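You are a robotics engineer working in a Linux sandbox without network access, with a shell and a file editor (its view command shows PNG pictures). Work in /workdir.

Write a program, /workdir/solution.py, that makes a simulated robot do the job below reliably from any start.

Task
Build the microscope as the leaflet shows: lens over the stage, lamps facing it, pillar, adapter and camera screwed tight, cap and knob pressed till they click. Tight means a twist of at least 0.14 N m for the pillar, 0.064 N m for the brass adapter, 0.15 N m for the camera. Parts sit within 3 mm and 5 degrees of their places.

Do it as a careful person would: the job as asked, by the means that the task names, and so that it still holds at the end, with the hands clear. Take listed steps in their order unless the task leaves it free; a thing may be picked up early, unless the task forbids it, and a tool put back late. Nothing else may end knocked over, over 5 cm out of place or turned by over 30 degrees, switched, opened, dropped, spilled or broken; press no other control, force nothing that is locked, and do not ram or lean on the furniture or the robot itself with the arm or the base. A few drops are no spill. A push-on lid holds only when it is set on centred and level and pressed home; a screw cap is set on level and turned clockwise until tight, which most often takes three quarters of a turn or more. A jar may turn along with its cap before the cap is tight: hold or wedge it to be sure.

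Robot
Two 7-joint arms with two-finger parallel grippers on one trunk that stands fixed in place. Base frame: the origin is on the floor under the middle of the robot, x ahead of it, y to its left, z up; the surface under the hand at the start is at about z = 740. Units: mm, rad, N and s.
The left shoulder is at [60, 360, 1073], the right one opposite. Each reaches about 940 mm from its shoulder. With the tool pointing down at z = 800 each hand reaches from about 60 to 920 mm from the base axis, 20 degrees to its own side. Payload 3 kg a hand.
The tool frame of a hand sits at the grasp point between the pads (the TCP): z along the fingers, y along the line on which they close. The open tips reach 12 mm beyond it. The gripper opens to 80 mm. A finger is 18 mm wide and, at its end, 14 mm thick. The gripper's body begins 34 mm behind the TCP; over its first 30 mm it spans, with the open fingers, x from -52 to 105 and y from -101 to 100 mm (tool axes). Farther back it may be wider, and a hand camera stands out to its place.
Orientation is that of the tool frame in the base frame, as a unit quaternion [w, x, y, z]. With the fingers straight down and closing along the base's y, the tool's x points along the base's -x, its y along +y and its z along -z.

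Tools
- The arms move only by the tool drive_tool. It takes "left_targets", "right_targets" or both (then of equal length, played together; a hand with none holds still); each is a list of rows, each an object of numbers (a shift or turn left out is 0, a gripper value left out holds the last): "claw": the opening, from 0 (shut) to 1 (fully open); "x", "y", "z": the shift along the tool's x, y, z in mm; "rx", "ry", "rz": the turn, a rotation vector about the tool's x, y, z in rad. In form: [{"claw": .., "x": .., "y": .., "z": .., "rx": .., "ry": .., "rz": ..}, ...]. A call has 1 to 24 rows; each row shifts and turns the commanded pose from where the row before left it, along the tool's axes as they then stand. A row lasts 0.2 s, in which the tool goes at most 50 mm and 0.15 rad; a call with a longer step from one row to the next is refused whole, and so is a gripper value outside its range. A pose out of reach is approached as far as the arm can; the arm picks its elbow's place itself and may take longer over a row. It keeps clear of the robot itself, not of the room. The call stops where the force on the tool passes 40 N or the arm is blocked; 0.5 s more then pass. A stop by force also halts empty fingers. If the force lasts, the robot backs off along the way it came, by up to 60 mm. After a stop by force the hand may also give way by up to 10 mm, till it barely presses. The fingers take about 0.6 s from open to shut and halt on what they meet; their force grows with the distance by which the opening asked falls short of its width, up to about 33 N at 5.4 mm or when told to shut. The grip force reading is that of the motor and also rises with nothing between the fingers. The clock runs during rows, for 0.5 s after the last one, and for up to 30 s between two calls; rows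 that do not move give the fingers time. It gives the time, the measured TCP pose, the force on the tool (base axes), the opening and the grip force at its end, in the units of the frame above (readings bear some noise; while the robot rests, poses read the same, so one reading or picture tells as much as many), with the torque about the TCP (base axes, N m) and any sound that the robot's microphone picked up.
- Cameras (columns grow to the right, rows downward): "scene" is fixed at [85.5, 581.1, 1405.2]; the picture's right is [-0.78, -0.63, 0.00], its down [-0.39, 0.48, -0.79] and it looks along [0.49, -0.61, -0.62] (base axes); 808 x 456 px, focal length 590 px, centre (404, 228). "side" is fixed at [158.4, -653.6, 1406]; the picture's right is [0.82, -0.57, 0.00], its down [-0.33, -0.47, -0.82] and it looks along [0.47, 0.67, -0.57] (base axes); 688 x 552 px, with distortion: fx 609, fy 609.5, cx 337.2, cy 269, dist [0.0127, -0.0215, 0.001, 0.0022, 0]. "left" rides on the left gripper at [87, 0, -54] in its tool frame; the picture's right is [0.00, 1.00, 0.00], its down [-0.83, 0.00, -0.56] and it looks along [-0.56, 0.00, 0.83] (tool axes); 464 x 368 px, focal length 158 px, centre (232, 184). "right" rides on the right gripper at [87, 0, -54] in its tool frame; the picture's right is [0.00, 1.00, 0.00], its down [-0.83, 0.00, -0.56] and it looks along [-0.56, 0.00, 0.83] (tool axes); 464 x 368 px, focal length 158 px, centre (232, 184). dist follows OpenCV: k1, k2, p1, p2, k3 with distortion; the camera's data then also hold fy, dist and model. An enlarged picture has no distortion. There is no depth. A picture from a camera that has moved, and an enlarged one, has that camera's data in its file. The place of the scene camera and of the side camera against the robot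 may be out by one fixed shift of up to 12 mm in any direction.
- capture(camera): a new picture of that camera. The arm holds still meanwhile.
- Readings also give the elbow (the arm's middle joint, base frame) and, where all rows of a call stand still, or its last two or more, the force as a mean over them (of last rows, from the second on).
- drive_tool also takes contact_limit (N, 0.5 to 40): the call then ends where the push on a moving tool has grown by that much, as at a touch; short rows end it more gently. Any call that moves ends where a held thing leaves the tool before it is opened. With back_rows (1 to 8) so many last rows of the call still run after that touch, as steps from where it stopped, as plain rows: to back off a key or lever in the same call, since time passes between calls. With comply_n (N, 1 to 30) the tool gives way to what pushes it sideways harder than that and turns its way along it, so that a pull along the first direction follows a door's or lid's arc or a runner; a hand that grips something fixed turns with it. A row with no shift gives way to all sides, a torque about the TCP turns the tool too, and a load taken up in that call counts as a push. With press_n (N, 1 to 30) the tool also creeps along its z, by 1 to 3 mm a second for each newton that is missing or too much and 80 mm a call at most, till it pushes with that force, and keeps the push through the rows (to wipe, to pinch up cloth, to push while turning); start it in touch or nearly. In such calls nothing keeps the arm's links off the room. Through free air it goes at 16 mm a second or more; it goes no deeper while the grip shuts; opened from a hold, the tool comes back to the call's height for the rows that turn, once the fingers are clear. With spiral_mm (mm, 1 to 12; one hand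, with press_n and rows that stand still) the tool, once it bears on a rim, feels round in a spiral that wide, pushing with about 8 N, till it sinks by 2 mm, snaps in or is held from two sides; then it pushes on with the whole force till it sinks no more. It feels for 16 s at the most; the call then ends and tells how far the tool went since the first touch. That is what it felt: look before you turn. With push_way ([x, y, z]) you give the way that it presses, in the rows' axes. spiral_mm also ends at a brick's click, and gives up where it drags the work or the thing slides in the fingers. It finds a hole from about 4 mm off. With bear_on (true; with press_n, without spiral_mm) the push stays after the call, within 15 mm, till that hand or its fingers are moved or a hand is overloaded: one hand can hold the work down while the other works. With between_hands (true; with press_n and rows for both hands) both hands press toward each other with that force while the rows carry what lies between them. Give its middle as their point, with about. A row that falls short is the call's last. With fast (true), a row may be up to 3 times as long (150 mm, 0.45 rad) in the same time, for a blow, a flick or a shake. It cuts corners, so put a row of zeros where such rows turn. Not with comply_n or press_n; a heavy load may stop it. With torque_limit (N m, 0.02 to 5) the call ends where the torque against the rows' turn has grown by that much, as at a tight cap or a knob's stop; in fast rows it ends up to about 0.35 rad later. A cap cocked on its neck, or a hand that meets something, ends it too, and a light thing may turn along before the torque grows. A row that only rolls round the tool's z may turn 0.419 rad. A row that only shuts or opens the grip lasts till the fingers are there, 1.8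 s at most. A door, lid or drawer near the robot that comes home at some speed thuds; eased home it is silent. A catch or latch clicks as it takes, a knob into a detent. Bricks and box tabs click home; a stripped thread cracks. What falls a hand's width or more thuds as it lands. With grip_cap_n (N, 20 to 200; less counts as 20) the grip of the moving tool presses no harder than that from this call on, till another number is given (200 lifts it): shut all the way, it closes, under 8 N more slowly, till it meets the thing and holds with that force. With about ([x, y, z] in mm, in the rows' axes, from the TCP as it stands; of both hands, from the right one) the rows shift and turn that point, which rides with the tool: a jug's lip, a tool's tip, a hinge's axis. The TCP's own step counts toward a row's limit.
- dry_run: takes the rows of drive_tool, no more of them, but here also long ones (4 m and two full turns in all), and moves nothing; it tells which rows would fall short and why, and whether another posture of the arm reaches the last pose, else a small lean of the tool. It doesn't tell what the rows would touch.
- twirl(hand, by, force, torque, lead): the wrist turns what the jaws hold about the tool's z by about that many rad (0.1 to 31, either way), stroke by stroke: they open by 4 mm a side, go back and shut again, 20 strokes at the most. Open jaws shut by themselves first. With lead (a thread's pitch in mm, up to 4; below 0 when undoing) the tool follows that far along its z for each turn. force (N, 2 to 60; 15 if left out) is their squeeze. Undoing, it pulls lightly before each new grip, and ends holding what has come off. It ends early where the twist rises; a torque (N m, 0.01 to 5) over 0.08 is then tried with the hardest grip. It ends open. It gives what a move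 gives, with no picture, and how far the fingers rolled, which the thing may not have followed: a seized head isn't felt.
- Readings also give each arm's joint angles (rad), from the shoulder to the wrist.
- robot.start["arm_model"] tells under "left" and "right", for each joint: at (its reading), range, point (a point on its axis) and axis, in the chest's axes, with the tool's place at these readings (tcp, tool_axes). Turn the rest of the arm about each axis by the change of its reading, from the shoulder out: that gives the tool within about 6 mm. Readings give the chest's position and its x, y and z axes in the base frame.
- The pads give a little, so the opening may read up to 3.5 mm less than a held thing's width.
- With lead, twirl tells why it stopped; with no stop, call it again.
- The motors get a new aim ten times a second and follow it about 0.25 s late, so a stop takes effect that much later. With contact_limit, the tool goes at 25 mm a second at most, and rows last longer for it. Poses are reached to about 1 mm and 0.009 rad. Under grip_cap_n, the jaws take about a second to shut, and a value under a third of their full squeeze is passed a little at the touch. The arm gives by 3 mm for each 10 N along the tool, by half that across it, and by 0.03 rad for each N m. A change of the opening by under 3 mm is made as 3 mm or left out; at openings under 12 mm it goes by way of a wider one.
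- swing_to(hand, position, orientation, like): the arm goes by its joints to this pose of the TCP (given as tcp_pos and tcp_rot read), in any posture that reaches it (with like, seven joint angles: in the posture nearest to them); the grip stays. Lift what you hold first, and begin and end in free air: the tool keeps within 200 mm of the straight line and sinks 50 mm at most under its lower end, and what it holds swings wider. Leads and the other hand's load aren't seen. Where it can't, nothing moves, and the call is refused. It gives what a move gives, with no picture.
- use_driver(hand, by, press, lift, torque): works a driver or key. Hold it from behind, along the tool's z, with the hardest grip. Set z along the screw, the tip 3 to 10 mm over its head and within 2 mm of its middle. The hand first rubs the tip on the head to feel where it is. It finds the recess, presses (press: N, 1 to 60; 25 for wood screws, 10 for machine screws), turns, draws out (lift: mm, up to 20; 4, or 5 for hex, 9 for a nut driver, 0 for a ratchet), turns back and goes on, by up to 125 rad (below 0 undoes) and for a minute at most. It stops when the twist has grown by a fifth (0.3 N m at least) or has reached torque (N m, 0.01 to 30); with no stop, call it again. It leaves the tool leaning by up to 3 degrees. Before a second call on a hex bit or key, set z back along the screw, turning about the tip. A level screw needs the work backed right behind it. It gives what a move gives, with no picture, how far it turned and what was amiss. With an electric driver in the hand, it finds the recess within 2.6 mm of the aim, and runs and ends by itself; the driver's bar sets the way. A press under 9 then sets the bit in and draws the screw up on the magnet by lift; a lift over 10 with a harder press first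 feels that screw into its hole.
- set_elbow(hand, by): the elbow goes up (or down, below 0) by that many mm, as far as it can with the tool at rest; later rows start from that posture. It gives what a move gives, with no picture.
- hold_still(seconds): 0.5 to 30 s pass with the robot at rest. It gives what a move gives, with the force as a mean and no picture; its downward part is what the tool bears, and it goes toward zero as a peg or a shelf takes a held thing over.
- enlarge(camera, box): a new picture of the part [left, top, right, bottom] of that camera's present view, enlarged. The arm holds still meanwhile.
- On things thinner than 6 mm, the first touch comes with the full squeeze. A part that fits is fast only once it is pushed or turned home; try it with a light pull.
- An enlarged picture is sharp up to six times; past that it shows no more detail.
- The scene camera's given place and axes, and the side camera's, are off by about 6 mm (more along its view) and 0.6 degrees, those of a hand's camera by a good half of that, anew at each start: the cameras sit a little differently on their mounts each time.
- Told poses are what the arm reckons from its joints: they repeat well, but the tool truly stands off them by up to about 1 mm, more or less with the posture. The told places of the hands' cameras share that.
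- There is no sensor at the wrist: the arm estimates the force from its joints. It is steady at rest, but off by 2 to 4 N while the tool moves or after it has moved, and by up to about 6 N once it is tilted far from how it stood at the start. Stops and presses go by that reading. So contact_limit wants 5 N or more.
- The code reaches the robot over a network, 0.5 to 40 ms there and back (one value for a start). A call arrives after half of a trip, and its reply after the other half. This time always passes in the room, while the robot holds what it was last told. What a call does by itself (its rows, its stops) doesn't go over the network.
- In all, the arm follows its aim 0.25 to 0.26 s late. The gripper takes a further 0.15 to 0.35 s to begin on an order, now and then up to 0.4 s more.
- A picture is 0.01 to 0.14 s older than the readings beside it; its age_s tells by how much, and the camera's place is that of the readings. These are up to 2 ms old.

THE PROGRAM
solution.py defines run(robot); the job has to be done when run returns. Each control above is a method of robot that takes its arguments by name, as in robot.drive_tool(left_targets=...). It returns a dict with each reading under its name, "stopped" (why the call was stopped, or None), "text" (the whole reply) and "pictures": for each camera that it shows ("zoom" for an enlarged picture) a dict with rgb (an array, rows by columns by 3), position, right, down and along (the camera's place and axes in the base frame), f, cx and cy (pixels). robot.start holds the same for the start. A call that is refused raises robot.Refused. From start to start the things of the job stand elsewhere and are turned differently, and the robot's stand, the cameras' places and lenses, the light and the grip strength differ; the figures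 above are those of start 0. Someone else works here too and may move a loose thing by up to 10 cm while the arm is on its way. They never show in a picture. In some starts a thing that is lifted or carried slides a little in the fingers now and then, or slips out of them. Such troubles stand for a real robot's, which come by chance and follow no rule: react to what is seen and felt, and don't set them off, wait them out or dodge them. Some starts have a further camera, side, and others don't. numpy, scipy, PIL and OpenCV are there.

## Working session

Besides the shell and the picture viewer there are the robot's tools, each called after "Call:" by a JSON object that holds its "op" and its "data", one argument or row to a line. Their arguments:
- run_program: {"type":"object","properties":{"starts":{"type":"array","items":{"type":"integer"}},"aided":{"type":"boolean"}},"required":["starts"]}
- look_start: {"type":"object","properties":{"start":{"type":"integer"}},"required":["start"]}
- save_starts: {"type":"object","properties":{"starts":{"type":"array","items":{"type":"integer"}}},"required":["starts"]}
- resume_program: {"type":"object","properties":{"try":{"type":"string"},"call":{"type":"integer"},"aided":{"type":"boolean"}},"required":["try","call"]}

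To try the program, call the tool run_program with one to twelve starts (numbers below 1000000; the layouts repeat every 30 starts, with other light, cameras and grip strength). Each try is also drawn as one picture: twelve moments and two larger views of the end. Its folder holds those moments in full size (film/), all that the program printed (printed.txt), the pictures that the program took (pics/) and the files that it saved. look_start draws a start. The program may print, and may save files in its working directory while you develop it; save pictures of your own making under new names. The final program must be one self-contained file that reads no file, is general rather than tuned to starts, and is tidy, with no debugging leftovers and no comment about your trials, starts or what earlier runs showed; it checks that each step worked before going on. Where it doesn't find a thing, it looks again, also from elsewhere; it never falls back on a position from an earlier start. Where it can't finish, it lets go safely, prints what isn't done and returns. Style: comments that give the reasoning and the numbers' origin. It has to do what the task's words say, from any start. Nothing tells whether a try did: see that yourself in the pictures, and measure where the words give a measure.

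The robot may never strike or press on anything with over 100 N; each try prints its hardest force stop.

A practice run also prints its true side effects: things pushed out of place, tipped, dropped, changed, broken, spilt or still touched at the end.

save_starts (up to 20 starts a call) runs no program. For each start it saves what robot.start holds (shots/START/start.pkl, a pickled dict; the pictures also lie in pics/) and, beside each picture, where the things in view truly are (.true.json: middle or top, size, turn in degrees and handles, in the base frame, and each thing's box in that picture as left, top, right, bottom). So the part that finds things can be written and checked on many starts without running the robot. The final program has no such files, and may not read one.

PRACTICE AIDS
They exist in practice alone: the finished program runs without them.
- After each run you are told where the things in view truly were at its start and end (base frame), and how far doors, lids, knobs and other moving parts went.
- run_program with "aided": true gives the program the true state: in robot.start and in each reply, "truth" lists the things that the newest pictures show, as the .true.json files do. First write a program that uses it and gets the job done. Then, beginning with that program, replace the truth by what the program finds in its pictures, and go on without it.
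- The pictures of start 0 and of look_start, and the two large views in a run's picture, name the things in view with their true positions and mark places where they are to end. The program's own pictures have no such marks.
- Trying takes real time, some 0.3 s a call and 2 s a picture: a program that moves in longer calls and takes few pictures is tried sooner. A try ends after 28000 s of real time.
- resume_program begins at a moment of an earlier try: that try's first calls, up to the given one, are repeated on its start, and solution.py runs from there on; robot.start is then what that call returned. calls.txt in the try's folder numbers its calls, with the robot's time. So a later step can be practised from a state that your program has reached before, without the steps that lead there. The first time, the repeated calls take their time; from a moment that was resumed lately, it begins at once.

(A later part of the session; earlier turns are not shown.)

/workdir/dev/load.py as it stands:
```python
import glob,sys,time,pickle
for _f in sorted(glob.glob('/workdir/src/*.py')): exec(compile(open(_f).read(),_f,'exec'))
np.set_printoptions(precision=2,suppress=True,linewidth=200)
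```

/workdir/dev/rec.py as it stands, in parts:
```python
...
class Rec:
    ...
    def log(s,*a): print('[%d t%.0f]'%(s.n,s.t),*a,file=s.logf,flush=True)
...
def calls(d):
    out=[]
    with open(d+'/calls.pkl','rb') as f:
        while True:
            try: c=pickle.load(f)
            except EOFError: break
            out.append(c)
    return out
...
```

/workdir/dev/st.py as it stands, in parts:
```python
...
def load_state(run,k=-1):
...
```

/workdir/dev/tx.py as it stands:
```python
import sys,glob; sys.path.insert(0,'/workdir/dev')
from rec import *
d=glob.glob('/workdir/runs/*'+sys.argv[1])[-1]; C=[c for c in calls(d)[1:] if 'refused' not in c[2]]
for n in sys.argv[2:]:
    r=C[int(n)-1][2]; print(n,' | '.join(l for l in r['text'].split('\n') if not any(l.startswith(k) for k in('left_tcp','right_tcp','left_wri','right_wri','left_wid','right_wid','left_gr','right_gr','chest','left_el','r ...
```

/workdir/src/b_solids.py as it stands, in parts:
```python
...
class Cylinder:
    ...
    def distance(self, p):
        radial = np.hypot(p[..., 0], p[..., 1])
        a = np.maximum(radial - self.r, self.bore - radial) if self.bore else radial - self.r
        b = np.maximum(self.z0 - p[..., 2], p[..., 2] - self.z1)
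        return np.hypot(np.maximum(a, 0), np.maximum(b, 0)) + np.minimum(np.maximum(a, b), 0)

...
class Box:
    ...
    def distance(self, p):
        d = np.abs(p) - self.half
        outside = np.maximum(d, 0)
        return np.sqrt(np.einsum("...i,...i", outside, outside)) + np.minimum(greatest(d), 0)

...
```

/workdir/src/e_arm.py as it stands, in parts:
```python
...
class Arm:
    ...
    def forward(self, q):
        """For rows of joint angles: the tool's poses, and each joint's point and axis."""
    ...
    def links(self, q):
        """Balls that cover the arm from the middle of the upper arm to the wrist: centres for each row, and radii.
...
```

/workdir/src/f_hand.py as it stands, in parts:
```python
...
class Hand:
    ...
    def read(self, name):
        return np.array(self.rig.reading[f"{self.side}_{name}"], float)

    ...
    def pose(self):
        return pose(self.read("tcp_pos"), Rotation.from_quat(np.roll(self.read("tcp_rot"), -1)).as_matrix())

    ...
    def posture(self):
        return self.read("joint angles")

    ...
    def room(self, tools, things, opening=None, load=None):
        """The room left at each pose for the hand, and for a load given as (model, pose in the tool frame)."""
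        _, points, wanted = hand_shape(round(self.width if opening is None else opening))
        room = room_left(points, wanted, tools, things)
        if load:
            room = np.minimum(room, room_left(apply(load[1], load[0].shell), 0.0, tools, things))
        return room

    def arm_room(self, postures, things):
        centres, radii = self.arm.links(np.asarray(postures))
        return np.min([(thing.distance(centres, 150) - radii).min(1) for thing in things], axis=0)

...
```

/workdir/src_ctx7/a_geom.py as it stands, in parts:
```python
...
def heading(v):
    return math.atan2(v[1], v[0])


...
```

Call:
{"op": "run_program", "data": {
  "starts": [90,93,97,98,112,114,122,126,130,133,135,138]
}}

```text
start 90: the program ran to its end; ended at 1791 s after 1316 calls; force stops 2, the hardest at 40 N; side effects: none; picture: runs/035_start90/film.png
truly, at the start (base frame, mm): stage disc middle [493.0, 125.0, 761.0], turned -90.0 degrees; lamp middle [750.0, -30.0, 756.0], turned 151.0 degrees; lamp middle [717.0, -376.0, 770.0], turned -69.0 degrees; height sleeve middle [651.0, 178.0, 783.0], turned 28.0 degrees; focus arm middle [569.0, 309.0, 763.0], turned -122.0 degrees; zoom lens middle [727.0, -149.0, 784.0], turned -32.0 degrees; dimmer knob middle [580.0, 208.0, 756.0], turned 83.0 degrees; pillar middle [693.0, 115.0, 837.0], turned -90.0 degrees; pillar cap middle [749.0, -231.0, 753.0], turned -122.0 degrees; brass adapter middle [689.0, -262.0, 766.0], turned 28.0 degrees; camera middle [469.0, -83.0, 771.0], turned 75.0 degrees; white charging lead middle [717.0, -410.0, 742.0]; microscope foot middle [608.0, -15.0, 764.0], turned -90.0 degrees; small flat plug middle [816.0, -384.0, 744.0], turned -90.0 degrees; microscope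 work board middle [593.0, -15.0, 751.0], turned -90.0 degrees; microscope leaflet middle [918.0, -105.0, 873.0], turned -88.0 degrees
truly, at the end (base frame, mm): stage disc middle [583.0, -15.0, 765.0], turned -134.0 degrees; lamp middle [583.0, 37.0, 796.0], turned -90.0 degrees; lamp middle [583.0, -67.0, 796.0], turned 90.0 degrees; height sleeve middle [673.0, -15.0, 803.0], turned 30.0 degrees; focus arm middle [625.0, -14.0, 854.0], turned -91.0 degrees; zoom lens middle [584.0, -14.0, 833.0], turned 72.0 degrees; dimmer knob middle [535.0, 39.0, 775.0], turned -124.0 degrees; pillar middle [673.0, -15.0, 857.0], turned -17.0 degrees; pillar cap middle [673.0, -15.0, 945.0], turned -129.0 degrees; brass adapter middle [582.0, -14.0, 882.0], turned -172.0 degrees; camera middle [581.0, -15.0, 917.0], turned -1.0 degrees

start 93: the program ran to its end; ended at 2232 s after 1508 calls; force stops 1, the hardest at 40 N; side effects: none; picture: runs/035_start93/film.png
truly, at the start (base frame, mm): stage disc middle [593.0, 275.0, 761.0], turned -90.0 degrees; lamp middle [540.0, 218.0, 757.0], turned -95.0 degrees; lamp middle [565.0, -66.0, 757.0], turned 160.0 degrees; height sleeve middle [842.0, 363.0, 783.0], turned 70.0 degrees; focus arm middle [758.0, 445.0, 765.0], turned -101.0 degrees; zoom lens middle [840.0, 0.0, 784.0], turned -11.0 degrees; dimmer knob middle [650.0, 415.0, 756.0], turned 40.0 degrees; pillar middle [793.0, 265.0, 837.0], turned -90.0 degrees; pillar cap middle [790.0, -185.0, 752.0], turned -170.0 degrees; brass adapter middle [528.0, -137.0, 762.0], turned 70.0 degrees; camera middle [709.0, -14.0, 771.0], turned 135.0 degrees; white charging lead middle [817.0, -260.0, 742.0]; microscope foot middle [708.0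, 135.0, 764.0], turned -90.0 degrees; microscope work board middle [693.0, 135.0, 751.0], turned -90.0 degrees; small flat plug middle [916.0, -234.0, 744.0], turned -90.0 degrees; wide plug middle [917.0, -286.0, 744.0], turned -90.0 degrees
truly, at the end (base frame, mm): stage disc middle [689.0, 135.0, 765.0], turned -45.0 degrees; lamp middle [689.0, 187.0, 796.0], turned -90.0 degrees; lamp middle [689.0, 83.0, 796.0], turned 90.0 degrees; height sleeve middle [779.0, 136.0, 803.0], turned -85.0 degrees; focus arm middle [731.0, 135.0, 854.0], turned -89.0 degrees; zoom lens middle [690.0, 135.0, 833.0], turned 7.0 degrees; dimmer knob middle [641.0, 189.0, 775.0], turned -151.0 degrees; pillar middle [779.0, 136.0, 857.0], turned 5.0 degrees; pillar cap middle [779.0, 136.0, 945.0], turned -103.0 degrees; brass adapter middle [688.0, 134.0, 882.0], turned 142.0 degrees; camera middle [687.0, 134.0, 917.0], turned 85.0 degrees

start 97: the program ran to its end; ended at 1877 s after 1355 calls; force stops 0; side effects: none; picture: runs/035_start97/film.png
truly, at the start (base frame, mm): stage disc middle [543.0, 125.0, 761.0], turned -90.0 degrees; lamp middle [585.0, -164.0, 757.0], turned 21.0 degrees; lamp middle [475.0, -275.0, 749.0], turned -12.0 degrees; height sleeve middle [855.0, 200.0, 757.0], turned -87.0 degrees; focus arm middle [629.0, 200.0, 765.0], turned -90.0 degrees; zoom lens middle [805.0, -66.0, 767.0], turned 142.0 degrees; dimmer knob middle [587.0, 304.0, 753.0], turned 175.0 degrees; pillar middle [743.0, 115.0, 837.0], turned -90.0 degrees; pillar cap middle [729.0, -224.0, 755.0], turned -10.0 degrees; brass adapter middle [808.0, -260.0, 762.0], turned -142.0 degrees; camera middle [505.0, -97.0, 771.0], turned -80.0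 degrees; microscope foot middle [658.0, -15.0, 764.0], turned -90.0 degrees; microscope work board middle [643.0, -15.0, 751.0], turned -90.0 degrees; white charging lead middle [767.0, -410.0, 742.0]; small flat plug middle [866.0, -384.0, 744.0], turned -90.0 degrees
truly, at the end (base frame, mm): stage disc middle [632.0, -15.0, 765.0], turned -131.0 degrees; lamp middle [632.0, 37.0, 796.0], turned -90.0 degrees; lamp middle [632.0, -68.0, 796.0], turned 90.0 degrees; height sleeve middle [722.0, -16.0, 803.0], turned -46.0 degrees; focus arm middle [674.0, -16.0, 854.0], turned -90.0 degrees; zoom lens middle [633.0, -16.0, 833.0], turned -122.0 degrees; dimmer knob middle [584.0, 38.0, 775.0], turned 56.0 degrees; pillar middle [722.0, -16.0, 857.0], turned -6.0 degrees; pillar cap middle [722.0, -16.0, 945.0], turned -5.0 degrees; brass adapter middle [631.0, -16.0, 882.0], turned -26.0 degrees; camera middle [630.0, -16.0, 917.0], turned 180.0 degrees

start 98: the program ran to its end; ended at 2212 s after 1527 calls; force stops 0; side effects: none; picture: runs/035_start98/film.png
truly, at the start (base frame, mm): stage disc middle [443.0, 275.0, 761.0], turned -90.0 degrees; lamp middle [629.0, -17.0, 757.0], turned -37.0 degrees; lamp middle [617.0, -97.0, 757.0], turned 87.0 degrees; height sleeve middle [678.0, 336.0, 783.0], turned 44.0 degrees; focus arm middle [529.0, 350.0, 765.0], turned -90.0 degrees; zoom lens middle [748.0, 50.0, 763.0], turned 102.0 degrees; dimmer knob middle [508.0, 425.0, 756.0], turned -10.0 degrees; pillar middle [643.0, 265.0, 837.0], turned -90.0 degrees; pillar cap middle [734.0, -170.0, 747.0], turned -46.0 degrees; brass adapter middle [760.0, -96.0, 758.0], turned -14.0 degrees; camera middle [394.0, 77.0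, 771.0], turned 30.0 degrees; microscope foot middle [558.0, 135.0, 764.0], turned -90.0 degrees; microscope work board middle [543.0, 135.0, 751.0], turned -90.0 degrees; white charging lead middle [667.0, -260.0, 742.0]; small flat plug middle [766.0, -234.0, 744.0], turned -90.0 degrees; microscope leaflet middle [879.0, 24.0, 873.0], turned -91.0 degrees
truly, at the end (base frame, mm): stage disc middle [535.0, 133.0, 765.0], turned -40.0 degrees; lamp middle [535.0, 186.0, 796.0], turned -90.0 degrees; lamp middle [534.0, 81.0, 796.0], turned 90.0 degrees; height sleeve middle [625.0, 133.0, 803.0], turned -135.0 degrees; focus arm middle [576.0, 134.0, 854.0], turned -91.0 degrees; zoom lens middle [535.0, 134.0, 833.0], turned 97.0 degrees; dimmer knob middle [487.0, 188.0, 775.0], turned 154.0 degrees; pillar middle [625.0, 133.0, 857.0], turned -4.0 degrees; pillar cap middle [625.0, 133.0, 945.0], turned -46.0 degrees; brass adapter middle [534.0, 134.0, 882.0], turned -23.0 degrees; camera middle [533.0, 135.0, 917.0], turned -90.0 degrees

start 112: the program ran to its end; ended at 1764 s after 1248 calls; force stops 2, the hardest at 40 N; side effects: none; picture: runs/035_start112/film.png
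truly, at the start (base frame, mm): stage disc middle [443.0, 225.0, 761.0], turned -90.0 degrees; lamp middle [437.0, -18.0, 757.0], turned -81.0 degrees; lamp middle [383.0, -159.0, 770.0], turned -44.0 degrees; height sleeve middle [753.0, 311.0, 757.0], turned -89.0 degrees; focus arm middle [563.0, 278.0, 765.0], turned -1.0 degrees; zoom lens middle [747.0, 81.0, 763.0], turned -99.0 degrees; dimmer knob middle [490.0, 367.0, 756.0], turned -54.0 degrees; pillar middle [643.0, 215.0, 837.0], turned -90.0 degrees; pillar cap middle [627.0, -140.0, 755.0], turned -36.0 degrees; brass adapter middle [707.0, -222.0, 762.0], turned 161.0 degrees; camera middle [710.0, 26.0, 767.0], turned -136.0 degrees; small flat plug middle [766.0, -284.0, 744.0], turned -90.0 degrees; white charging lead middle [667.0, -310.0, 742.0]; wide plug middle [767.0, -336.0, 744.0], turned -90.0 degrees; microscope foot middle [558.0, 85.0, 764.0], turned -90.0 degrees; microscope leaflet middle [895.0, 92.0, 873.0], turned -77.0 degrees
truly, at the end (base frame, mm): stage disc middle [532.0, 86.0, 765.0], turned -130.0 degrees; lamp middle [532.0, 138.0, 796.0], turned -90.0 degrees; lamp middle [532.0, 34.0, 796.0], turned 90.0 degrees; height sleeve middle [622.0, 86.0, 803.0], turned -4.0 degrees; focus arm middle [573.0, 86.0, 854.0], turned -90.0 degrees; zoom lens middle [533.0, 86.0, 833.0], turned 72.0 degrees; dimmer knob middle [484.0, 140.0, 775.0], turned 112.0 degrees; pillar middle [622.0, 86.0, 857.0], turned -8.0 degrees; pillar cap middle [622.0, 86.0, 945.0], turned -36.0 degrees; brass adapter middle [531.0, 86.0, 882.0], turned 8.0 degrees; camera middle [530.0, 86.0, 917.0], turned 90.0 degrees

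start 114: the program ran to its end; ended at 1756 s after 1326 calls; force stops 0; side effects: none; picture: runs/035_start114/film.png
truly, at the start (base frame, mm): stage disc middle [543.0, 75.0, 761.0], turned -90.0 degrees; lamp middle [534.0, -76.0, 757.0], turned -75.0 degrees; lamp middle [752.0, -279.0, 757.0], turned -91.0 degrees; height sleeve middle [755.0, 167.0, 783.0], turned 178.0 degrees; focus arm middle [638.0, 213.0, 765.0], turned -47.0 degrees; zoom lens middle [517.0, -172.0, 784.0], turned -112.0 degrees; dimmer knob middle [473.0, 145.0, 751.0], turned -89.0 degrees; pillar middle [743.0, 65.0, 837.0], turned -90.0 degrees; pillar cap middle [826.0, -394.0, 747.0], turned 167.0 degrees; brass adapter middle [825.0, -317.0, 758.0], turned 16.0 degrees; camera middle [842.0, -220.0, 762.0], turned 18.0 degrees; microscope foot middle [658.0, -65.0, 764.0], turned -90.0 degrees; microscope work board middle [643.0, -65.0, 751.0], turned -90.0 degrees; white charging lead middle [767.0, -460.0, 742.0]; small flat plug middle [866.0, -434.0, 744.0], turned -90.0 degrees; black charging lead middle [767.0, -584.0, 742.0]
truly, at the end (base frame, mm): stage disc middle [632.0, -65.0, 765.0], turned -48.0 degrees; lamp middle [632.0, -13.0, 796.0], turned -90.0 degrees; lamp middle [632.0, -117.0, 796.0], turned 90.0 degrees; height sleeve middle [722.0, -65.0, 803.0], turned -174.0 degrees; focus arm middle [673.0, -64.0, 854.0], turned -91.0 degrees; zoom lens middle [632.0, -64.0, 833.0], turned -91.0 degrees; dimmer knob middle [584.0, -11.0, 775.0], turned 180.0 degrees; pillar middle [722.0, -65.0, 857.0], turned -6.0 degrees; pillar cap middle [722.0, -65.0, 945.0], turned 170.0 degrees; brass adapter middle [631.0, -64.0, 882.0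], turned 78.0 degrees; camera middle [630.0, -63.0, 917.0], turned 0.0 degrees

start 122: the program ran to its end; ended at 994 s after 703 calls; force stops 0; side effects: none; picture: runs/035_start122/film.png
truly, at the start (base frame, mm): stage disc middle [393.0, 225.0, 761.0], turned -90.0 degrees; lamp middle [332.0, 115.0, 754.0], turned -165.0 degrees; lamp middle [563.0, -176.0, 757.0], turned -11.0 degrees; height sleeve middle [676.0, 339.0, 775.0], turned 150.0 degrees; focus arm middle [504.0, 312.0, 765.0], turned 12.0 degrees; zoom lens middle [432.0, -57.0, 784.0], turned -101.0 degrees; dimmer knob middle [367.0, 301.0, 756.0], turned -161.0 degrees; pillar middle [593.0, 215.0, 837.0], turned -90.0 degrees; pillar cap middle [630.0, -231.0, 753.0], turned 15.0 degrees; brass adapter middle [642.0, -142.0, 766.0], turned -167.0 degrees; camera middle [540.0, -64.0, 771.0], turned -52.0 degrees; white charging lead middle [617.0, -310.0, 742.0]; small flat plug middle [716.0, -284.0, 744.0], turned -90.0 degrees; wide plug middle [717.0, -336.0, 744.0], turned -90.0 degrees; microscope leaflet middle [843.0, 71.0, 873.0], turned -92.0 degrees; microscope foot middle [508.0, 85.0, 764.0], turned -90.0 degrees
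truly, at the end (base frame, mm): stage disc middle [480.0, 86.0, 765.0], turned -135.0 degrees; lamp middle [480.0, 137.0, 796.0], turned -90.0 degrees; lamp middle [549.0, -184.0, 757.0], turned 0.0 degrees; height sleeve middle [676.0, 339.0, 775.0], turned 150.0 degrees; focus arm middle [504.0, 312.0, 765.0], turned 12.0 degrees; zoom lens middle [432.0, -57.0, 784.0], turned -101.0 degrees; dimmer knob middle [367.0, 301.0, 756.0], turned -161.0 degrees; pillar middle [593.0, 215.0, 837.0], turned -90.0 degrees; pillar cap middle [630.0, -231.0, 753.0], turned 15.0 degrees; brass adapter middle [642.0, -142.0, 766.0], turned -167.0 degrees; camera middle [504.0, -156.0, 771.0], turned -58.0 degrees

start 126: the program ran to its end; ended at 1800 s after 1292 calls; force stops 1, the hardest at 40 N; side effects: none; picture: runs/035_start126/film.png
truly, at the start (base frame, mm): stage disc middle [493.0, 75.0, 761.0], turned -90.0 degrees; lamp middle [438.0, 35.0, 757.0], turned 88.0 degrees; lamp middle [780.0, -345.0, 748.0], turned -10.0 degrees; height sleeve middle [690.0, 199.0, 783.0], turned 141.0 degrees; focus arm middle [579.0, 150.0, 765.0], turned -90.0 degrees; zoom lens middle [647.0, -195.0, 784.0], turned 29.0 degrees; dimmer knob middle [493.0, 243.0, 756.0], turned -23.0 degrees; pillar middle [693.0, 65.0, 837.0], turned -90.0 degrees; pillar cap middle [435.0, -303.0, 752.0], turned -82.0 degrees; brass adapter middle [673.0, -311.0, 766.0], turned -113.0 degrees; camera middle [574.0, -217.0, 771.0], turned -90.0 degrees; microscope foot middle [608.0, -65.0, 764.0], turned -90.0 degrees; microscope work board middle [593.0, -65.0, 751.0], turned -90.0 degrees; white charging lead middle [717.0, -460.0, 742.0]; small flat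 plug middle [816.0, -434.0, 744.0], turned -90.0 degrees; black charging lead middle [718.0, -584.0, 742.0]
truly, at the end (base frame, mm): stage disc middle [584.0, -65.0, 765.0], turned -43.0 degrees; lamp middle [584.0, -117.0, 796.0], turned 90.0 degrees; lamp middle [584.0, -13.0, 796.0], turned -90.0 degrees; height sleeve middle [674.0, -64.0, 803.0], turned 152.0 degrees; focus arm middle [625.0, -64.0, 854.0], turned -90.0 degrees; zoom lens middle [585.0, -64.0, 833.0], turned 7.0 degrees; dimmer knob middle [536.0, -11.0, 775.0], turned 137.0 degrees; pillar middle [674.0, -65.0, 857.0], turned -19.0 degrees; pillar cap middle [674.0, -65.0, 945.0], turned -37.0 degrees; brass adapter middle [583.0, -65.0, 882.0], turned -51.0 degrees; camera middle [582.0, -65.0, 917.0], turned 90.0 degrees

start 130: the program ran to its end; ended at 1747 s after 1227 calls; force stops 2, the hardest at 40 N; side effects: none; picture: runs/035_start130/film.png
truly, at the start (base frame, mm): stage disc middle [493.0, 75.0, 761.0], turned -90.0 degrees; lamp middle [759.0, -39.0, 749.0], turned 175.0 degrees; lamp middle [694.0, -394.0, 770.0], turned 59.0 degrees; height sleeve middle [652.0, 140.0, 783.0], turned 104.0 degrees; focus arm middle [464.0, 185.0, 765.0], turned 53.0 degrees; zoom lens middle [737.0, -192.0, 784.0], turned -7.0 degrees; dimmer knob middle [699.0, 241.0, 756.0], turned 44.0 degrees; pillar middle [693.0, 65.0, 837.0], turned -90.0 degrees; pillar cap middle [457.0, -345.0, 755.0], turned 139.0 degrees; brass adapter middle [787.0, -364.0, 758.0], turned -76.0 degrees; camera middle [445.0, -162.0, 771.0], turned -44.0 degrees; white charging lead middle [717.0, -460.0, 742.0]; microscope foot middle [608.0, -65.0, 764.0], turned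 -90.0 degrees; microscope work board middle [593.0, -65.0, 751.0], turned -90.0 degrees; small flat plug middle [816.0, -434.0, 744.0], turned -90.0 degrees; wide plug middle [817.0, -486.0, 744.0], turned -90.0 degrees
truly, at the end (base frame, mm): stage disc middle [583.0, -65.0, 765.0], turned -75.0 degrees; lamp middle [582.0, -12.0, 796.0], turned -90.0 degrees; lamp middle [582.0, -117.0, 796.0], turned 90.0 degrees; height sleeve middle [672.0, -65.0, 803.0], turned 113.0 degrees; focus arm middle [624.0, -64.0, 854.0], turned -91.0 degrees; zoom lens middle [583.0, -64.0, 833.0], turned 74.0 degrees; dimmer knob middle [535.0, -10.0, 775.0], turned -156.0 degrees; pillar middle [672.0, -65.0, 857.0], turned -7.0 degrees; pillar cap middle [672.0, -65.0, 945.0], turned 143.0 degrees; brass adapter middle [581.0, -64.0, 882.0], turned 51.0 degrees; camera middle [580.0, -63.0, 917.0], turned -91.0 degrees

start 133: the program ran to its end; ended at 1780 s after 1289 calls; force stops 1, the hardest at 40 N; side effects: none; picture: runs/035_start133/film.png
truly, at the start (base frame, mm): stage disc middle [493.0, 175.0, 761.0], turned -90.0 degrees; lamp middle [757.0, -77.0, 753.0], turned -70.0 degrees; lamp middle [688.0, -244.0, 757.0], turned 65.0 degrees; height sleeve middle [775.0, 268.0, 775.0], turned -82.0 degrees; focus arm middle [627.0, 275.0, 765.0], turned 110.0 degrees; zoom lens middle [640.0, -89.0, 784.0], turned 123.0 degrees; dimmer knob middle [446.0, 255.0, 756.0], turned 154.0 degrees; pillar middle [693.0, 165.0, 837.0], turned -90.0 degrees; pillar cap middle [779.0, -268.0, 747.0], turned 19.0 degrees; brass adapter middle [698.0, -198.0, 766.0], turned -102.0 degrees; camera middle [547.0, -119.0, 771.0], turned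 -27.0 degrees; microscope foot middle [608.0, 35.0, 764.0], turned -90.0 degrees; microscope work board middle [593.0, 35.0, 751.0], turned -90.0 degrees; white charging lead middle [717.0, -360.0, 742.0]; black charging lead middle [718.0, -484.0, 742.0]; small flat plug middle [816.0, -334.0, 744.0], turned -90.0 degrees
truly, at the end (base frame, mm): stage disc middle [587.0, 35.0, 765.0], turned -41.0 degrees; lamp middle [588.0, 88.0, 796.0], turned -91.0 degrees; lamp middle [586.0, -17.0, 796.0], turned 89.0 degrees; height sleeve middle [677.0, 34.0, 803.0], turned -129.0 degrees; focus arm middle [629.0, 35.0, 854.0], turned -91.0 degrees; zoom lens middle [588.0, 35.0, 833.0], turned 106.0 degrees; dimmer knob middle [540.0, 90.0, 775.0], turned -45.0 degrees; pillar middle [677.0, 34.0, 857.0], turned -10.0 degrees; pillar cap middle [677.0, 34.0, 945.0], turned 15.0 degrees; brass adapter middle [586.0, 35.0, 882.0], turned -31.0 degrees; camera middle [585.0, 35.0, 917.0], turned 96.0 degrees

start 135: the program ran to its end; ended at 1637 s after 1203 calls; force stops 3, the hardest at 40 N; side effects: none; picture: runs/035_start135/film.png
truly, at the start (base frame, mm): stage disc middle [393.0, 175.0, 761.0], turned -90.0 degrees; lamp middle [327.0, 113.0, 753.0], turned -163.0 degrees; lamp middle [338.0, -202.0, 770.0], turned -34.0 degrees; height sleeve middle [641.0, 319.0, 783.0], turned -105.0 degrees; focus arm middle [530.0, 364.0, 763.0], turned -173.0 degrees; zoom lens middle [352.0, -26.0, 784.0], turned 83.0 degrees; dimmer knob middle [417.0, 284.0, 756.0], turned -89.0 degrees; pillar middle [593.0, 165.0, 837.0], turned -90.0 degrees; pillar cap middle [596.0, -201.0, 755.0], turned -93.0 degrees; brass adapter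 middle [595.0, -288.0, 762.0], turned -76.0 degrees; camera middle [611.0, -134.0, 771.0], turned 115.0 degrees; small flat plug middle [716.0, -334.0, 744.0], turned -90.0 degrees; white charging lead middle [617.0, -360.0, 742.0]; wide plug middle [717.0, -386.0, 744.0], turned -90.0 degrees; microscope foot middle [508.0, 35.0, 764.0], turned -90.0 degrees; silver phone middle [851.0, -355.0, 772.0], turned -90.0 degrees
truly, at the end (base frame, mm): stage disc middle [485.0, 35.0, 765.0], turned -51.0 degrees; lamp middle [486.0, 88.0, 796.0], turned -90.0 degrees; lamp middle [485.0, -17.0, 796.0], turned 90.0 degrees; height sleeve middle [576.0, 35.0, 803.0], turned -164.0 degrees; focus arm middle [527.0, 35.0, 854.0], turned -90.0 degrees; zoom lens middle [486.0, 36.0, 833.0], turned 155.0 degrees; dimmer knob middle [438.0, 90.0, 775.0], turned 73.0 degrees; pillar middle [576.0, 35.0, 857.0], turned 3.0 degrees; pillar cap middle [576.0, 35.0, 945.0], turned -120.0 degrees; brass adapter middle [485.0, 36.0, 882.0], turned 72.0 degrees; camera middle [483.0, 36.0, 917.0], turned -8.0 degrees

start 138: the program ran to its end; ended at 854 s after 604 calls; force stops 0; side effects: scope sleeve is still touched; scope leaflet is still touched; picture: runs/035_start138/film.png
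truly, at the start (base frame, mm): stage disc middle [393.0, 125.0, 761.0], turned -90.0 degrees; lamp middle [494.0, -142.0, 757.0], turned -155.0 degrees; lamp middle [349.0, -297.0, 757.0], turned 70.0 degrees; height sleeve middle [627.0, 262.0, 783.0], turned -126.0 degrees; focus arm middle [507.0, 203.0, 765.0], turned 176.0 degrees; zoom lens middle [692.0, -19.0, 763.0], turned 111.0 degrees; dimmer knob middle [434.0, 272.0, 756.0], turned 147.0 degrees; pillar middle [593.0, 115.0, 837.0], turned -90.0 degrees; pillar cap middle [339.0, -236.0, 753.0], turned -130.0 degrees; brass adapter middle [600.0, -269.0, 766.0], turned -119.0 degrees; camera middle [374.0, -89.0, 771.0], turned 98.0 degrees; white charging lead middle [617.0, -410.0, 742.0]; small flat plug middle [716.0, -384.0, 744.0], turned -90.0 degrees; wide plug middle [717.0, -436.0, 744.0], turned -90.0 degrees; black charging lead middle [618.0, -534.0, 742.0]; round pin plug middle [720.0, -508.0, 744.0], turned -90.0 degrees
truly, at the end (base frame, mm): stage disc middle [481.0, -15.0, 765.0], turned -43.0 degrees; lamp middle [481.0, 37.0, 796.0], turned -90.0 degrees; lamp middle [480.0, -68.0, 796.0], turned 90.0 degrees; height sleeve middle [571.0, -16.0, 811.0], turned -141.0 degrees; focus arm middle [508.0, 202.0, 765.0], turned 176.0 degrees; zoom lens middle [527.0, -176.0, 771.0], turned 114.0 degrees; dimmer knob middle [433.0, 39.0, 775.0], turned -46.0 degrees; pillar middle [570.0, -16.0, 857.0], turned -10.0 degrees; pillar cap middle [338.0, -236.0, 753.0], turned -131.0 degrees; brass adapter middle [600.0, -269.0, 766.0], turned -119.0 degrees; camera middle [374.0, -89.0, 771.0], turned 98.0 degrees; microscope foot middle [508.0, -16.0, 764.0], turned -90.0 degrees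; microscope work board middle [493.0, -15.0, 751.0], turned -90.0 degrees; microscope leaflet middle [827.0, 10.0, 873.0], turned -94.0 degrees; small flat plug middle [716.0, -384.0, 744.0], turned -90.0 degrees; white charging lead middle [617.0, -410.0, 742.0]
```

```bash
cd /workdir; cat > dev/tl.sh <<'E'
# troubles of a run: sh dev/tl.sh 030
for d in /workdir/runs/$1*; do echo "## ${d##*_}: $(tail -2 $d/log.txt | sed 's/\[[^]]*\] //' | tr '\n' ' ' | cut -c1-70) swing $(grep '~ swing' $d/log.txt | tail -1 | awk '{print $5}')"; grep 'Trouble\|REFUSED\|Error\|passed its\|thud\|crack\|\] drag' $d/log.txt | sed -e 's/stopped in row [0-9]* ([a-z]* hand): //' -e 's/Trouble: //' -e 's/ t[0-9]*\]/]/' -e 's/the force on the tool passed its limit.*/LIMIT/' -e 's/  */ /g' | cut -c1-${2:-100} | head -${3:-9}; done
E
sh dev/tl.sh 035 110; python3 dev/strokes.py 035 | sed -E 's/( (89|90|91))+ / … /g'
```

```text
## start112: The microscope is built. end cpu139  swing -0.2
[818] ! r [530.1 89. 891.7] F [ 0. 0. -1.] w36.5 LIMIT
[930] ! r [528. 88.1 890.4] F [ 0. -1. -0.] w35.9 LIMIT
## start114: The microscope is built. end cpu130  swing -1.1
[280] REFUSED swing_to it found no way there; nothing moved
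[1236] the lens is not over the stage.
## start122: Not done: lamp, knob, pillar, sleeve, focus arm, cap, lens, adapter, c swing 
[212] the fingers met something on their way to the lamp.
[233] the fingers met something on their way to the lamp.
[286] the fingers met something on their way to the lamp.
[307] the fingers met something on their way to the lamp.
[457] the fingers met something on their way to the lamp.
[531] the fingers met something on their way to the lamp.
[701] there is no way to take the lamp.
## start126: The microscope is built. end cpu166  swing -0.3
[1151] ! r [580.7 -64. 929.9] F [ 2. 1. -2.] w43.7 LIMIT
[1205] the lens is not over the stage.
## start130: The microscope is built. end cpu127  swing -0.4
[791] ! r [578.6 -63.9 888.5] F [ 0. -1. 2.] w32.9 LIMIT
[1159] ! r [580.4 -61.3 928. ] F [-1. -2. 2.] w43.7 LIMIT
## start133: The microscope is built. end cpu158  swing 0.2
[897] ! r [580.2 36.4 888.1] F [ 1. -1. 0.] w32.8 LIMIT
[986] the camera has swung out of the fingers.
[1151] the camera has swung out of the fingers.
## start135: The microscope is built. end cpu135  swing 0.0
[495] the left arm touched something.
[881] ! r [480.5 39.2 888.7] F [ 1. -1. 1.] w33.0 LIMIT
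[897] ! r [481.3 39.3 888.2] F [ 1. -1. 0.] w33.0 LIMIT
[902] the right hand ran into something.
[977] ! r [477.8 40.3 931.8] F [-1. -1. -2.] w44.2 LIMIT
## start138: Not done: sleeve, focus arm, cap, lens, adapter, camera. end cpu72  swing 
[591] the left arm touched something.
[592] the left arm touched something.
[593] the left arm touched something.
[594] the left arm touched something.
[595] the left arm touched something.
[596] the left arm touched something.
[597] the left arm touched something.
[598] the left arm touched something.
[599] the left arm touched something.
## start90: The microscope is built. end cpu161  swing -1.0
[565] the sleeve is not where it was.
[952] ! r [580.6 -4.6 888.3] F [-1. 0. 1.] w33.2 LIMIT
[990] the lens is not over the stage.
[1224] ! r [578. -11.8 927.3] F [ 1. 2. -0.] w43.9 LIMIT
[1229] the right hand ran into something.
## start93: The microscope is built. end cpu229  swing 1.1
[667] the focus arm does not go in.
[1240] the camera has swung out of the fingers.
[1278] the camera has swung out of the fingers.
[1327] ! l [682.8 125.7 930.3] F [ 0. -1. 0.] w47.4 LIMIT
[1435] the lens is not over the stage.
## start97: The microscope is built. end cpu180  swing 0.4
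## start98: The microscope is built. end cpu176  swing -0.9
[568] the sleeve slipped out of the left hand.
[617] the left hand fell 77 mm short of its aim.
[834] the lens slipped out of the right hand.
[1051] the adapter has swung out of the fingers.
[1242] the camera has swung out of the fingers.
[1439] the lens is not over the stage.
112 l pill 4.2 … 82* 5* 58* 5* 5*
112 r adap 3.3 … P15* P6*
112 r came 3.3 … P31* P1*
114 l pill 4.1 … 14* 77 … 7* 72* … 37* 54 … 8* 8* 14* 5* 3*
114 r adap 3.3 … P12* P1*
114 l came 3.3 … P5* P5*
126 l pill 4.1 … 13* 1* 4* P5* P13*
126 r adap 3.5 … 42* 48 … P20* P40 P16* P6*
126 r came 3.3 … 85* 95 … 27* 24! P38 P12* P2*
130 l pill 4.1 … 84* 10* 7* 6* 10* 6*
130 r adap 3.4 … P40 P12* P2*
130 r came 3.4 … P16* P26! P12*
133 l pill 4.1 … 4* 10* 7* 4* 6*
133 r adap 3.4 … P13! P2* P27*
133 r came 0.5 … 90
133 l came 2.8 26 … 90
133 l came 0.3 P40 P40 P25 P1* P7*
135 l pill 4.1 … 38* 52 … 85* 13* 25* 16* 7*
135 r adap 3.3 … P11! P3* P1*
135 r came 3.4 … 20* 69 P39 P8* P1*
138 l pill 4.1 … 49* 40 29* 60 … 21* 29* 40 … 5* 5* 26* 2* 3*
90 l pill 4.1 … 43* 47 … 14* 5* 18* 7* 12*
90 r adap 3.3 … P11! P8* P2*
90 r came 3.3 … P5* P12*
93 l pill 4.1 … 77* 16* 3* 8* 10* 8*
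93 r adap 3.6 … 39* 51 … P40 P40 P40 P15* P1*
93 r came 1.0 … 89
93 l came 0.2 63
93 l came 2.0 74 … P14* P6*
97 l pill 4.1 … 57* 33 … 9* 80 … 5* 2* 5* 6* 6*
97 r adap 3.3 … P5* P7*
97 r came 3.3 … 66* 24 … 88* 92 … P6* P4*
98 l pill 4.2 … 27* 63 … 15* 75 … 85* … 61* 19* 5*
98 l adap 2.0 … 90
98 l adap 1.4 41 … 16* 74 … P40 P40 P11* P2*
98 l came 0.5 … 28* 62
98 l came 3.0 77 … P5* P40 P16* P28*
```

```bash
cd /workdir && sed -n '/===== sleeve/,$p' runs/035_start138/log.txt | head -16 | cut -c1-140; python3 dev/tx.py 035_start138 591 | cut -c1-900; sed -n '/===== sleeve/,$p' runs/035_start135/log.txt | head -12 | cut -c1-140;  python3 dev/tx.py 035_start135 495 | cut -c1-300; ls runs/035_start138/film
```

```text
[561 t797] ===== sleeve cpu68
[567 t806] locate sleeve [626.4 261.7 782.6] t0 -> 
[567 t806] take sleeve [626.4 261.7 782.6] t0 l tilt-75 z61 lean75 yaw45 o14 c0.1
[573 t816]    ~ glance sleeve [-0.3 -0.5 -0. ] [ 0.  0. -0.] 0.81
[580 t824]    ~ check_hold sleeve [ 0.7 -0.1 -0.2] [-0.2  0.2 -0.1] 0.87
[580 t824] insert l sleeve [626.6 261.1 814.4] t0
[584 t828]    ~ check_hold sleeve [-0.6  0.   0. ] [0.  0.1 0.3] 0.90
[587 t830]    ~ check_hold sleeve [-0.3 -0.4 -0.5] [0.1 0.1 0.1] 0.90
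[588 t830]    ~ refit pillar [-0.2 -0.5 -0. ] [-0.  0.  0.] 0.82
[591 t842]    ! l [573.5 -14.  837.4] F [-3.  6. -0.] w35.0 stopped in row 24 (left hand): the force on the tool changed by as muc 
[591 t842] Trouble: the left arm touched something.
[592 t843] Trouble: the left arm touched something.
[593 t844] Trouble: the left arm touched something.
[594 t844] Trouble: the left arm touched something.
[595 t846] Trouble: the left arm touched something.
[596 t846] Trouble: the left arm touched something.
591 time: 841.7 | left_joint angles: [0.161, 1.208, 0.335, 1.037, 0.637, 1.815, 0.81] | right_joint angles: [-0.267, -0.609, -0.099, 2.447, -0.061, 1.306, -0.333] | left joints allow a turn about the tool's z of: [4.887, -1.396] | the left wrist leant on something, up to 37 N | hardest press of base, trunk or arm so far: 37 N | stopped in row 24 (left hand): the force on the tool changed by as much as was asked; the commanded pose now lies on the row's line, as far along as the tool got
[482 t679] ===== sleeve cpu64
[488 t687] locate sleeve [641.  319.  782.2] t0 -> 
[488 t687] take sleeve [641.  319.  782.2] t0 l tilt-75 z61 lean75 yaw-97 o14 c0.1
[494 t697]    ~ glance sleeve [ 0.2  0.5 -0. ] [ 0.1  0.2 -0. ] 0.88
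[495 t698] Trouble: the left arm touched something.
[495 t698] ===== sleeve cpu69
[495 t698] survey l
[503 t708]    ~ refit foot [ 0.  -0.1 -0.2] [ 0.  0. -0.] 0.84
[511 t717] locate sleeve [641.2 319.1 782.4] t0 -> 
[511 t717] take sleeve [641.2 319.1 782.4] t0 l tilt-75 z61 lean75 yaw-261 o14 c0.1
[517 t728]    ~ glance sleeve [-0.1 -0.6  0.1] [ 0. -0.  0.] 0.71
[524 t736]    ~ check_hold sleeve [0.3 0.  0.6] [-0.1 -0.1  0.1] 0.84
495 time: 698.0 | left_joint angles: [0.469, 0.717, -0.073, 1.819, -1.148, 1.482, -0.59] | right_joint angles: [-0.244, -0.613, -0.12, 2.445, -0.068, 1.304, -0.326] | left joints allow a turn about the tool's z of: [2.967, -3.491] | the left wrist leant on something, up to 5 N
00_0s.png
01_24s.png
02_60s.png
03_86s.png
04_162s.png
05_205s.png
06_288s.png
07_356s.png
08_494s.png
09_609s.png
10_791s.png
11_854s.png
```

```bash
cd /workdir && cat > /tmp/t.py <<'E'
exec(open('/workdir/dev/st.py').read())
for run,n in (('035_start138',591),('035_start135',495)):
    rig,B,steps=load_state(run,n-1)
    C=[c for c in calls(glob.glob('/workdir/runs/'+run)[0])[1:] if 'refused' not in c[2]]
    print('leaflet',B.leaflet.middle,np.degrees(heading(B.leaflet.pose[:3,0])),B.leaflet.pose[:3,3])
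    for k in (n-1,n):
        rig.reading.update(C[k-1][2]); h=rig.hands[0]
        print(k,C[k-1][0],h.pose[:3,3],h.pose[:3,2],h.pose[:3,0],h.posture)
        for t in B.fixed[:4]+B.parts:
            r=h.room([h.pose],[t])[0]; a=h.arm_room([h.posture],[t])[0]
            if min(r,a)<25: print('   ',t.name,'hand %.0f arm %.0f'%(r,a))
        c,r=h.arm.links(h.posture[None]); print('   balls',(B.leaflet.distance(c,200)-r).round(), 'table',(B.table.distance(c,200)-r).round())
        _,(pts,),(ax,)=h.arm.forward(h.posture[None]); print('   wrist',pts[4].round(),'flange',pts[6].round(),'ax5',ax[5],'ax6',ax[6])
E
OMP_NUM_THREADS=1 python3 /tmp/t.py; python3 - <<'E'
from PIL import Image
im=Image.open('/workdir/runs/035_start138/film.png'); print(im.size)
w,h=im.size; im.crop((0,h*55//100,w,h)).save('/tmp/a.png')
E
```

```text
leaflet [801.89  11.35 872.85] -3.5295521231308933 [729.37  15.98 739.34]
590 drive_tool [573.3 -14.  924.3] [-0.83 -0.48 -0.27] [-0.23 -0.14  0.96] [0.13 1.03 0.36 1.15 0.68 1.85 0.87]
    pillar hand 4 arm 23
   balls [[453. 376. 294. 230. 162. 238. 165.  87.  98. 278. 210. 125.]] table [[231. 255. 274. 252. 225. 198. 171. 140. 146. 265. 255. 220.]]
   wrist [ 699.  138. 1034.] flange [657.  35. 951.] ax5 [-0.15  0.66 -0.74] ax6 [0.83 0.48 0.27]
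591 drive_tool [573.5 -14.  837.4] [-0.84 -0.48 -0.27] [-0.23 -0.14  0.96] [0.16 1.21 0.34 1.04 0.64 1.81 0.81]
    leaflet hand 14 arm 45
    pillar hand 4 arm 22
   balls [[448. 368. 284. 222. 155. 199. 125.  45.  56. 236. 167.  80.]] table [[202. 212. 217. 190. 158. 127. 165. 128.  60. 191. 175. 205.]]
   wrist [701. 133. 952.] flange [657.  34. 864.] ax5 [-0.17  0.7  -0.7 ] ax6 [0.83 0.48 0.27]
leaflet [793.1  135.02 873.47] -1.1102806992304728 [720.48 136.54 739.95]
494 enlarge [ 515.2  297.2 1001.3] [-0.  0. -1.] [-1.  0.  0.] [ 0.06 -0.17  0.08  2.46  0.02  0.85  0.12]
   balls [[569. 562. 550. 487. 418. 350. 282. 208. 141. 385. 321. 240.]] table [[345. 427. 503. 470. 432. 394. 356. 314. 227. 424. 388. 337.]]
   wrist [ 428.  308. 1208.] flange [ 516.  297. 1101.] ax5 [0.12 0.99 0.  ] ax6 [ 0. -0.  1.]
495 drive_tool [640.9 314.  864.6] [ 0.11  0.96 -0.26] [0.03 0.26 0.97] [ 0.47  0.72 -0.07  1.82 -1.15  1.48 -0.59]
    pillar hand 55 arm 20
   balls [[460. 399. 332. 283. 229. 175. 121. 163.  85. 247. 212. 151.]] table [[275. 321. 362. 314. 260. 207. 153. 164.  86. 210. 217. 145.]]
   wrist [571. 140. 989.] flange [629. 218. 891.] ax5 [0.84 0.05 0.54] ax6 [-0.11 -0.96  0.26]
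(1280, 1000)
```

View /tmp/a.png

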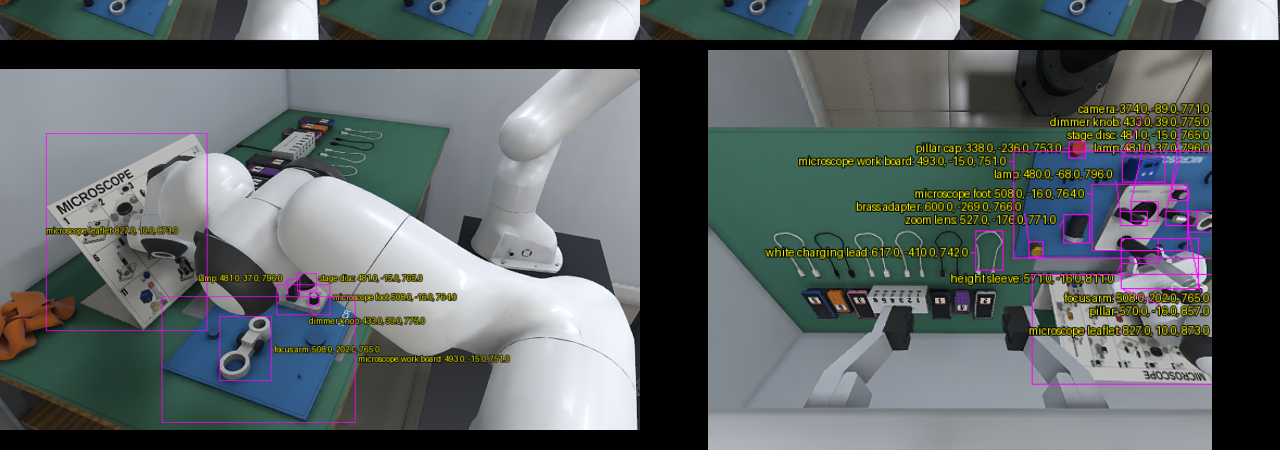

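```bash
cd /workdir && awk -F'[][ ]' '$2>=196 && $2<=540' runs/035_start122/log.txt | grep -v "refit\|survey\|=====" | cut -c1-125 | sed -e 's/stopped in row [0-9]* ([a-z]* hand): //' | head -42; sed -n '/===== sleeve/,/===== focus/p' runs/035_start98/log.txt | cut -c1-120 | grep -v "refit\|survey\|=====\|glance" | head -24
```

```text
[196 t265] The lamp is 0.6 mm aside, 0.6 mm above and 1.4 degrees off its seat.
[202 t272] locate lamp [ 563.7 -175.7  757.9] t90 -> 
[204 t278] take lamp [ 563.7 -175.7  757.9] t90 l tilt90 z23 lean1 yaw-101 o14 c0.0
[210 t284]    ~ glance lamp [-0.  -0.  -0.4] [0.2 0.  0. ] 0.83
[212 t286]    ! l [ 557.1 -166.6  806.6] F [-0.  2. -1.] w31.7 the force on the tool changed by
[212 t286] Trouble: the fingers met something on their way to the lamp.
[227 t306] locate lamp [ 563.9 -175.7  757.8] t90 -> 
[227 t306] take lamp [ 563.9 -175.7  757.8] t90 r tilt-105 z21 lean15 yaw79 o14 c0.0
[231 t330]    ~ glance lamp [-0.3  0.2  0. ] [-0.1 -0.  -0. ] 0.80
[233 t331]    ! r [ 559.1 -153.   807.8] F [0. 2. 2.] w31.7 the force on the tool changed by a
[233 t331] Trouble: the fingers met something on their way to the lamp.
[251 t356] locate lamp [ 564.  -175.5  757.8] t90 -> 
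[251 t356] make_room lamp [ 564.  -175.5  757.8] t90
[251 t356] take lamp [ 564.  -175.5  757.8] t90 r tilt180 z30 lean1 yaw-11 o14 c0.0
[255 t372]    ~ glance lamp [-0.   0.1 -0.2] [ 0.1 -0.  -0.1] 0.45
[262 t379]    ~ check_hold lamp [ 0.4  0.3 -0.3] [ 0.  -0.5 -0. ] 0.83
[262 t379] lay_aside r
[262 t379] put_down r
[265 t384]    ! r [ 542.6 -184.6  768.4] F [1. 1. 0.] w60.0 the force on the tool changed by a
[276 t396] locate lamp [ 550.1 -183.9  757.8] t90 -> 
[278 t402] take lamp [ 550.1 -183.9  757.8] t90 l tilt90 z23 lean2 yaw-90 o14 c0.0
[284 t408]    ~ glance lamp [-0.1 -0.1 -0.2] [0.1 0.  0. ] 0.74
[286 t410]    ! l [ 540.6 -176.6  806.8] F [ 0.  1. -1.] w31.7 the force on the tool changed by
[286 t410] Trouble: the fingers met something on their way to the lamp.
[301 t432] locate lamp [ 549.9 -184.1  757.8] t90 -> 
[301 t432] take lamp [ 549.9 -184.1  757.8] t90 r tilt-105 z21 lean15 yaw90 o14 c0.0
[305 t456]    ~ glance lamp [-0.   0.2 -0.2] [-0.   0.   0.1] 0.81
[307 t458]    ! r [ 541.2 -162.8  809.3] F [-0. -1.  2.] w31.7 the force on the tool changed b
[307 t458] Trouble: the fingers met something on their way to the lamp.
[325 t483] locate lamp [ 550.1 -184.   757.5] t90 -> 
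[325 t483] make_room lamp [ 550.1 -184.   757.5] t90
[325 t483] take lamp [ 550.1 -184.   757.5] t90 r tilt180 z30 lean1 yaw-0 o14 c0.0
[329 t498]    ~ glance lamp [ 0.2  0.2 -0. ] [-0. -0.  0.] 0.47
[336 t505]    ~ check_hold lamp [-0.1  0.6  0.2] [ 0.1 -0.3 -0.1] 0.77
[336 t505] lay_aside r
[336 t505] put_down r
[339 t510]    ! r [ 542.3 -184.8  768. ] F [-0.  0. -1.] w60.2 the force on the tool changed b
[350 t522] locate lamp [ 550.  -184.   757.4] t89 -> 
[350 t522] make_room lamp [ 550.  -184.   757.4] t89
[350 t522] take lamp [ 550.  -184.   757.4] t89 r tilt180 z30 lean1 yaw0 o14 c0.0
[354 t528]    ~ glance lamp [0.2 0.2 0. ] [ 0.1 -0.  -0.1] 0.46
[361 t536]    ~ check_hold lamp [ 0.4  0.5 -0.4] [ 0.1 -0.5  0. ] 0.75
[558 t821] locate sleeve [679.5 333.4 782.6] t0 -> 
[558 t821] take sleeve [679.5 333.4 782.6] t0 l tilt-75 z61 lean75 yaw62 o14 c0.1
[568 t840]    ! l [680.1 338.2 853.1] F [ 0.  2. -2.] w24.8 stopped in row 2 (left hand): the held thing left the tool; 
[568 t840] Trouble: the sleeve slipped out of the left hand.
[576 t851] search sleeve [677.9 333.7 826.7] t0
[592 t871] locate sleeve [679.2 333.1 782. ] t0 -> 
[592 t871] take sleeve [679.2 333.1 782. ] t0 l tilt-75 z61 lean75 yaw74 o14 c0.1
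[605 t891]    ~ check_hold sleeve [-0.3 -0.7  0.4] [-0.3  0.2  0.1] 0.87
[605 t891] insert l sleeve [678.7 333.2 826.1] t0
[609 t895]    ~ check_hold sleeve [ 1.3  1.4 -0.8] [ 2.  -2.1 -0.1] 0.87
[612 t898]    ~ check_hold sleeve [ 0.1 -0.3 -0.5] [-0.4  0.  -0.1] 0.86
[615 t901]    ! l [622.6 134.6 996.1] F [1. 1. 0.] w35.4 stopped in row 9 (left hand): the force on the tool changed by 
[616 t914]    ! l [622.7 135.  920.4] F [-2.  4.  1.] w35.4  
[617 t915] Trouble: the left hand fell 77 mm short of its aim.
[617 t915] lay_aside l
[618 t917] put_down l
[647 t958] locate sleeve [528.8  -8.7 782.4] t1 -> 
[647 t958] take sleeve [528.8  -8.7 782.4] t1 r tilt-75 z61 lean75 yaw-72 o14 c0.1
[659 t983]    ~ check_hold sleeve [0.1 0.5 0.5] [ 0.1  0.3 -0. ] 0.85
[659 t983] insert r sleeve [528.3  -9.1 813.9] t0
[664 t988]    ~ check_hold sleeve [ 0.5 -0.7 -0.8] [-0.   0.2  0. ] 0.88
[667 t990]    ~ check_hold sleeve [-0.4  0.5  0.3] [-0.   0.1  0. ] 0.90
[672 t1002] lower r sleeve [621.3 133.6 802.7] t0 0.00 -> 1.00
[688 t1019] The sleeve is 0.8 mm aside, -0.8 mm above and 0.3 degrees off its seat.
```

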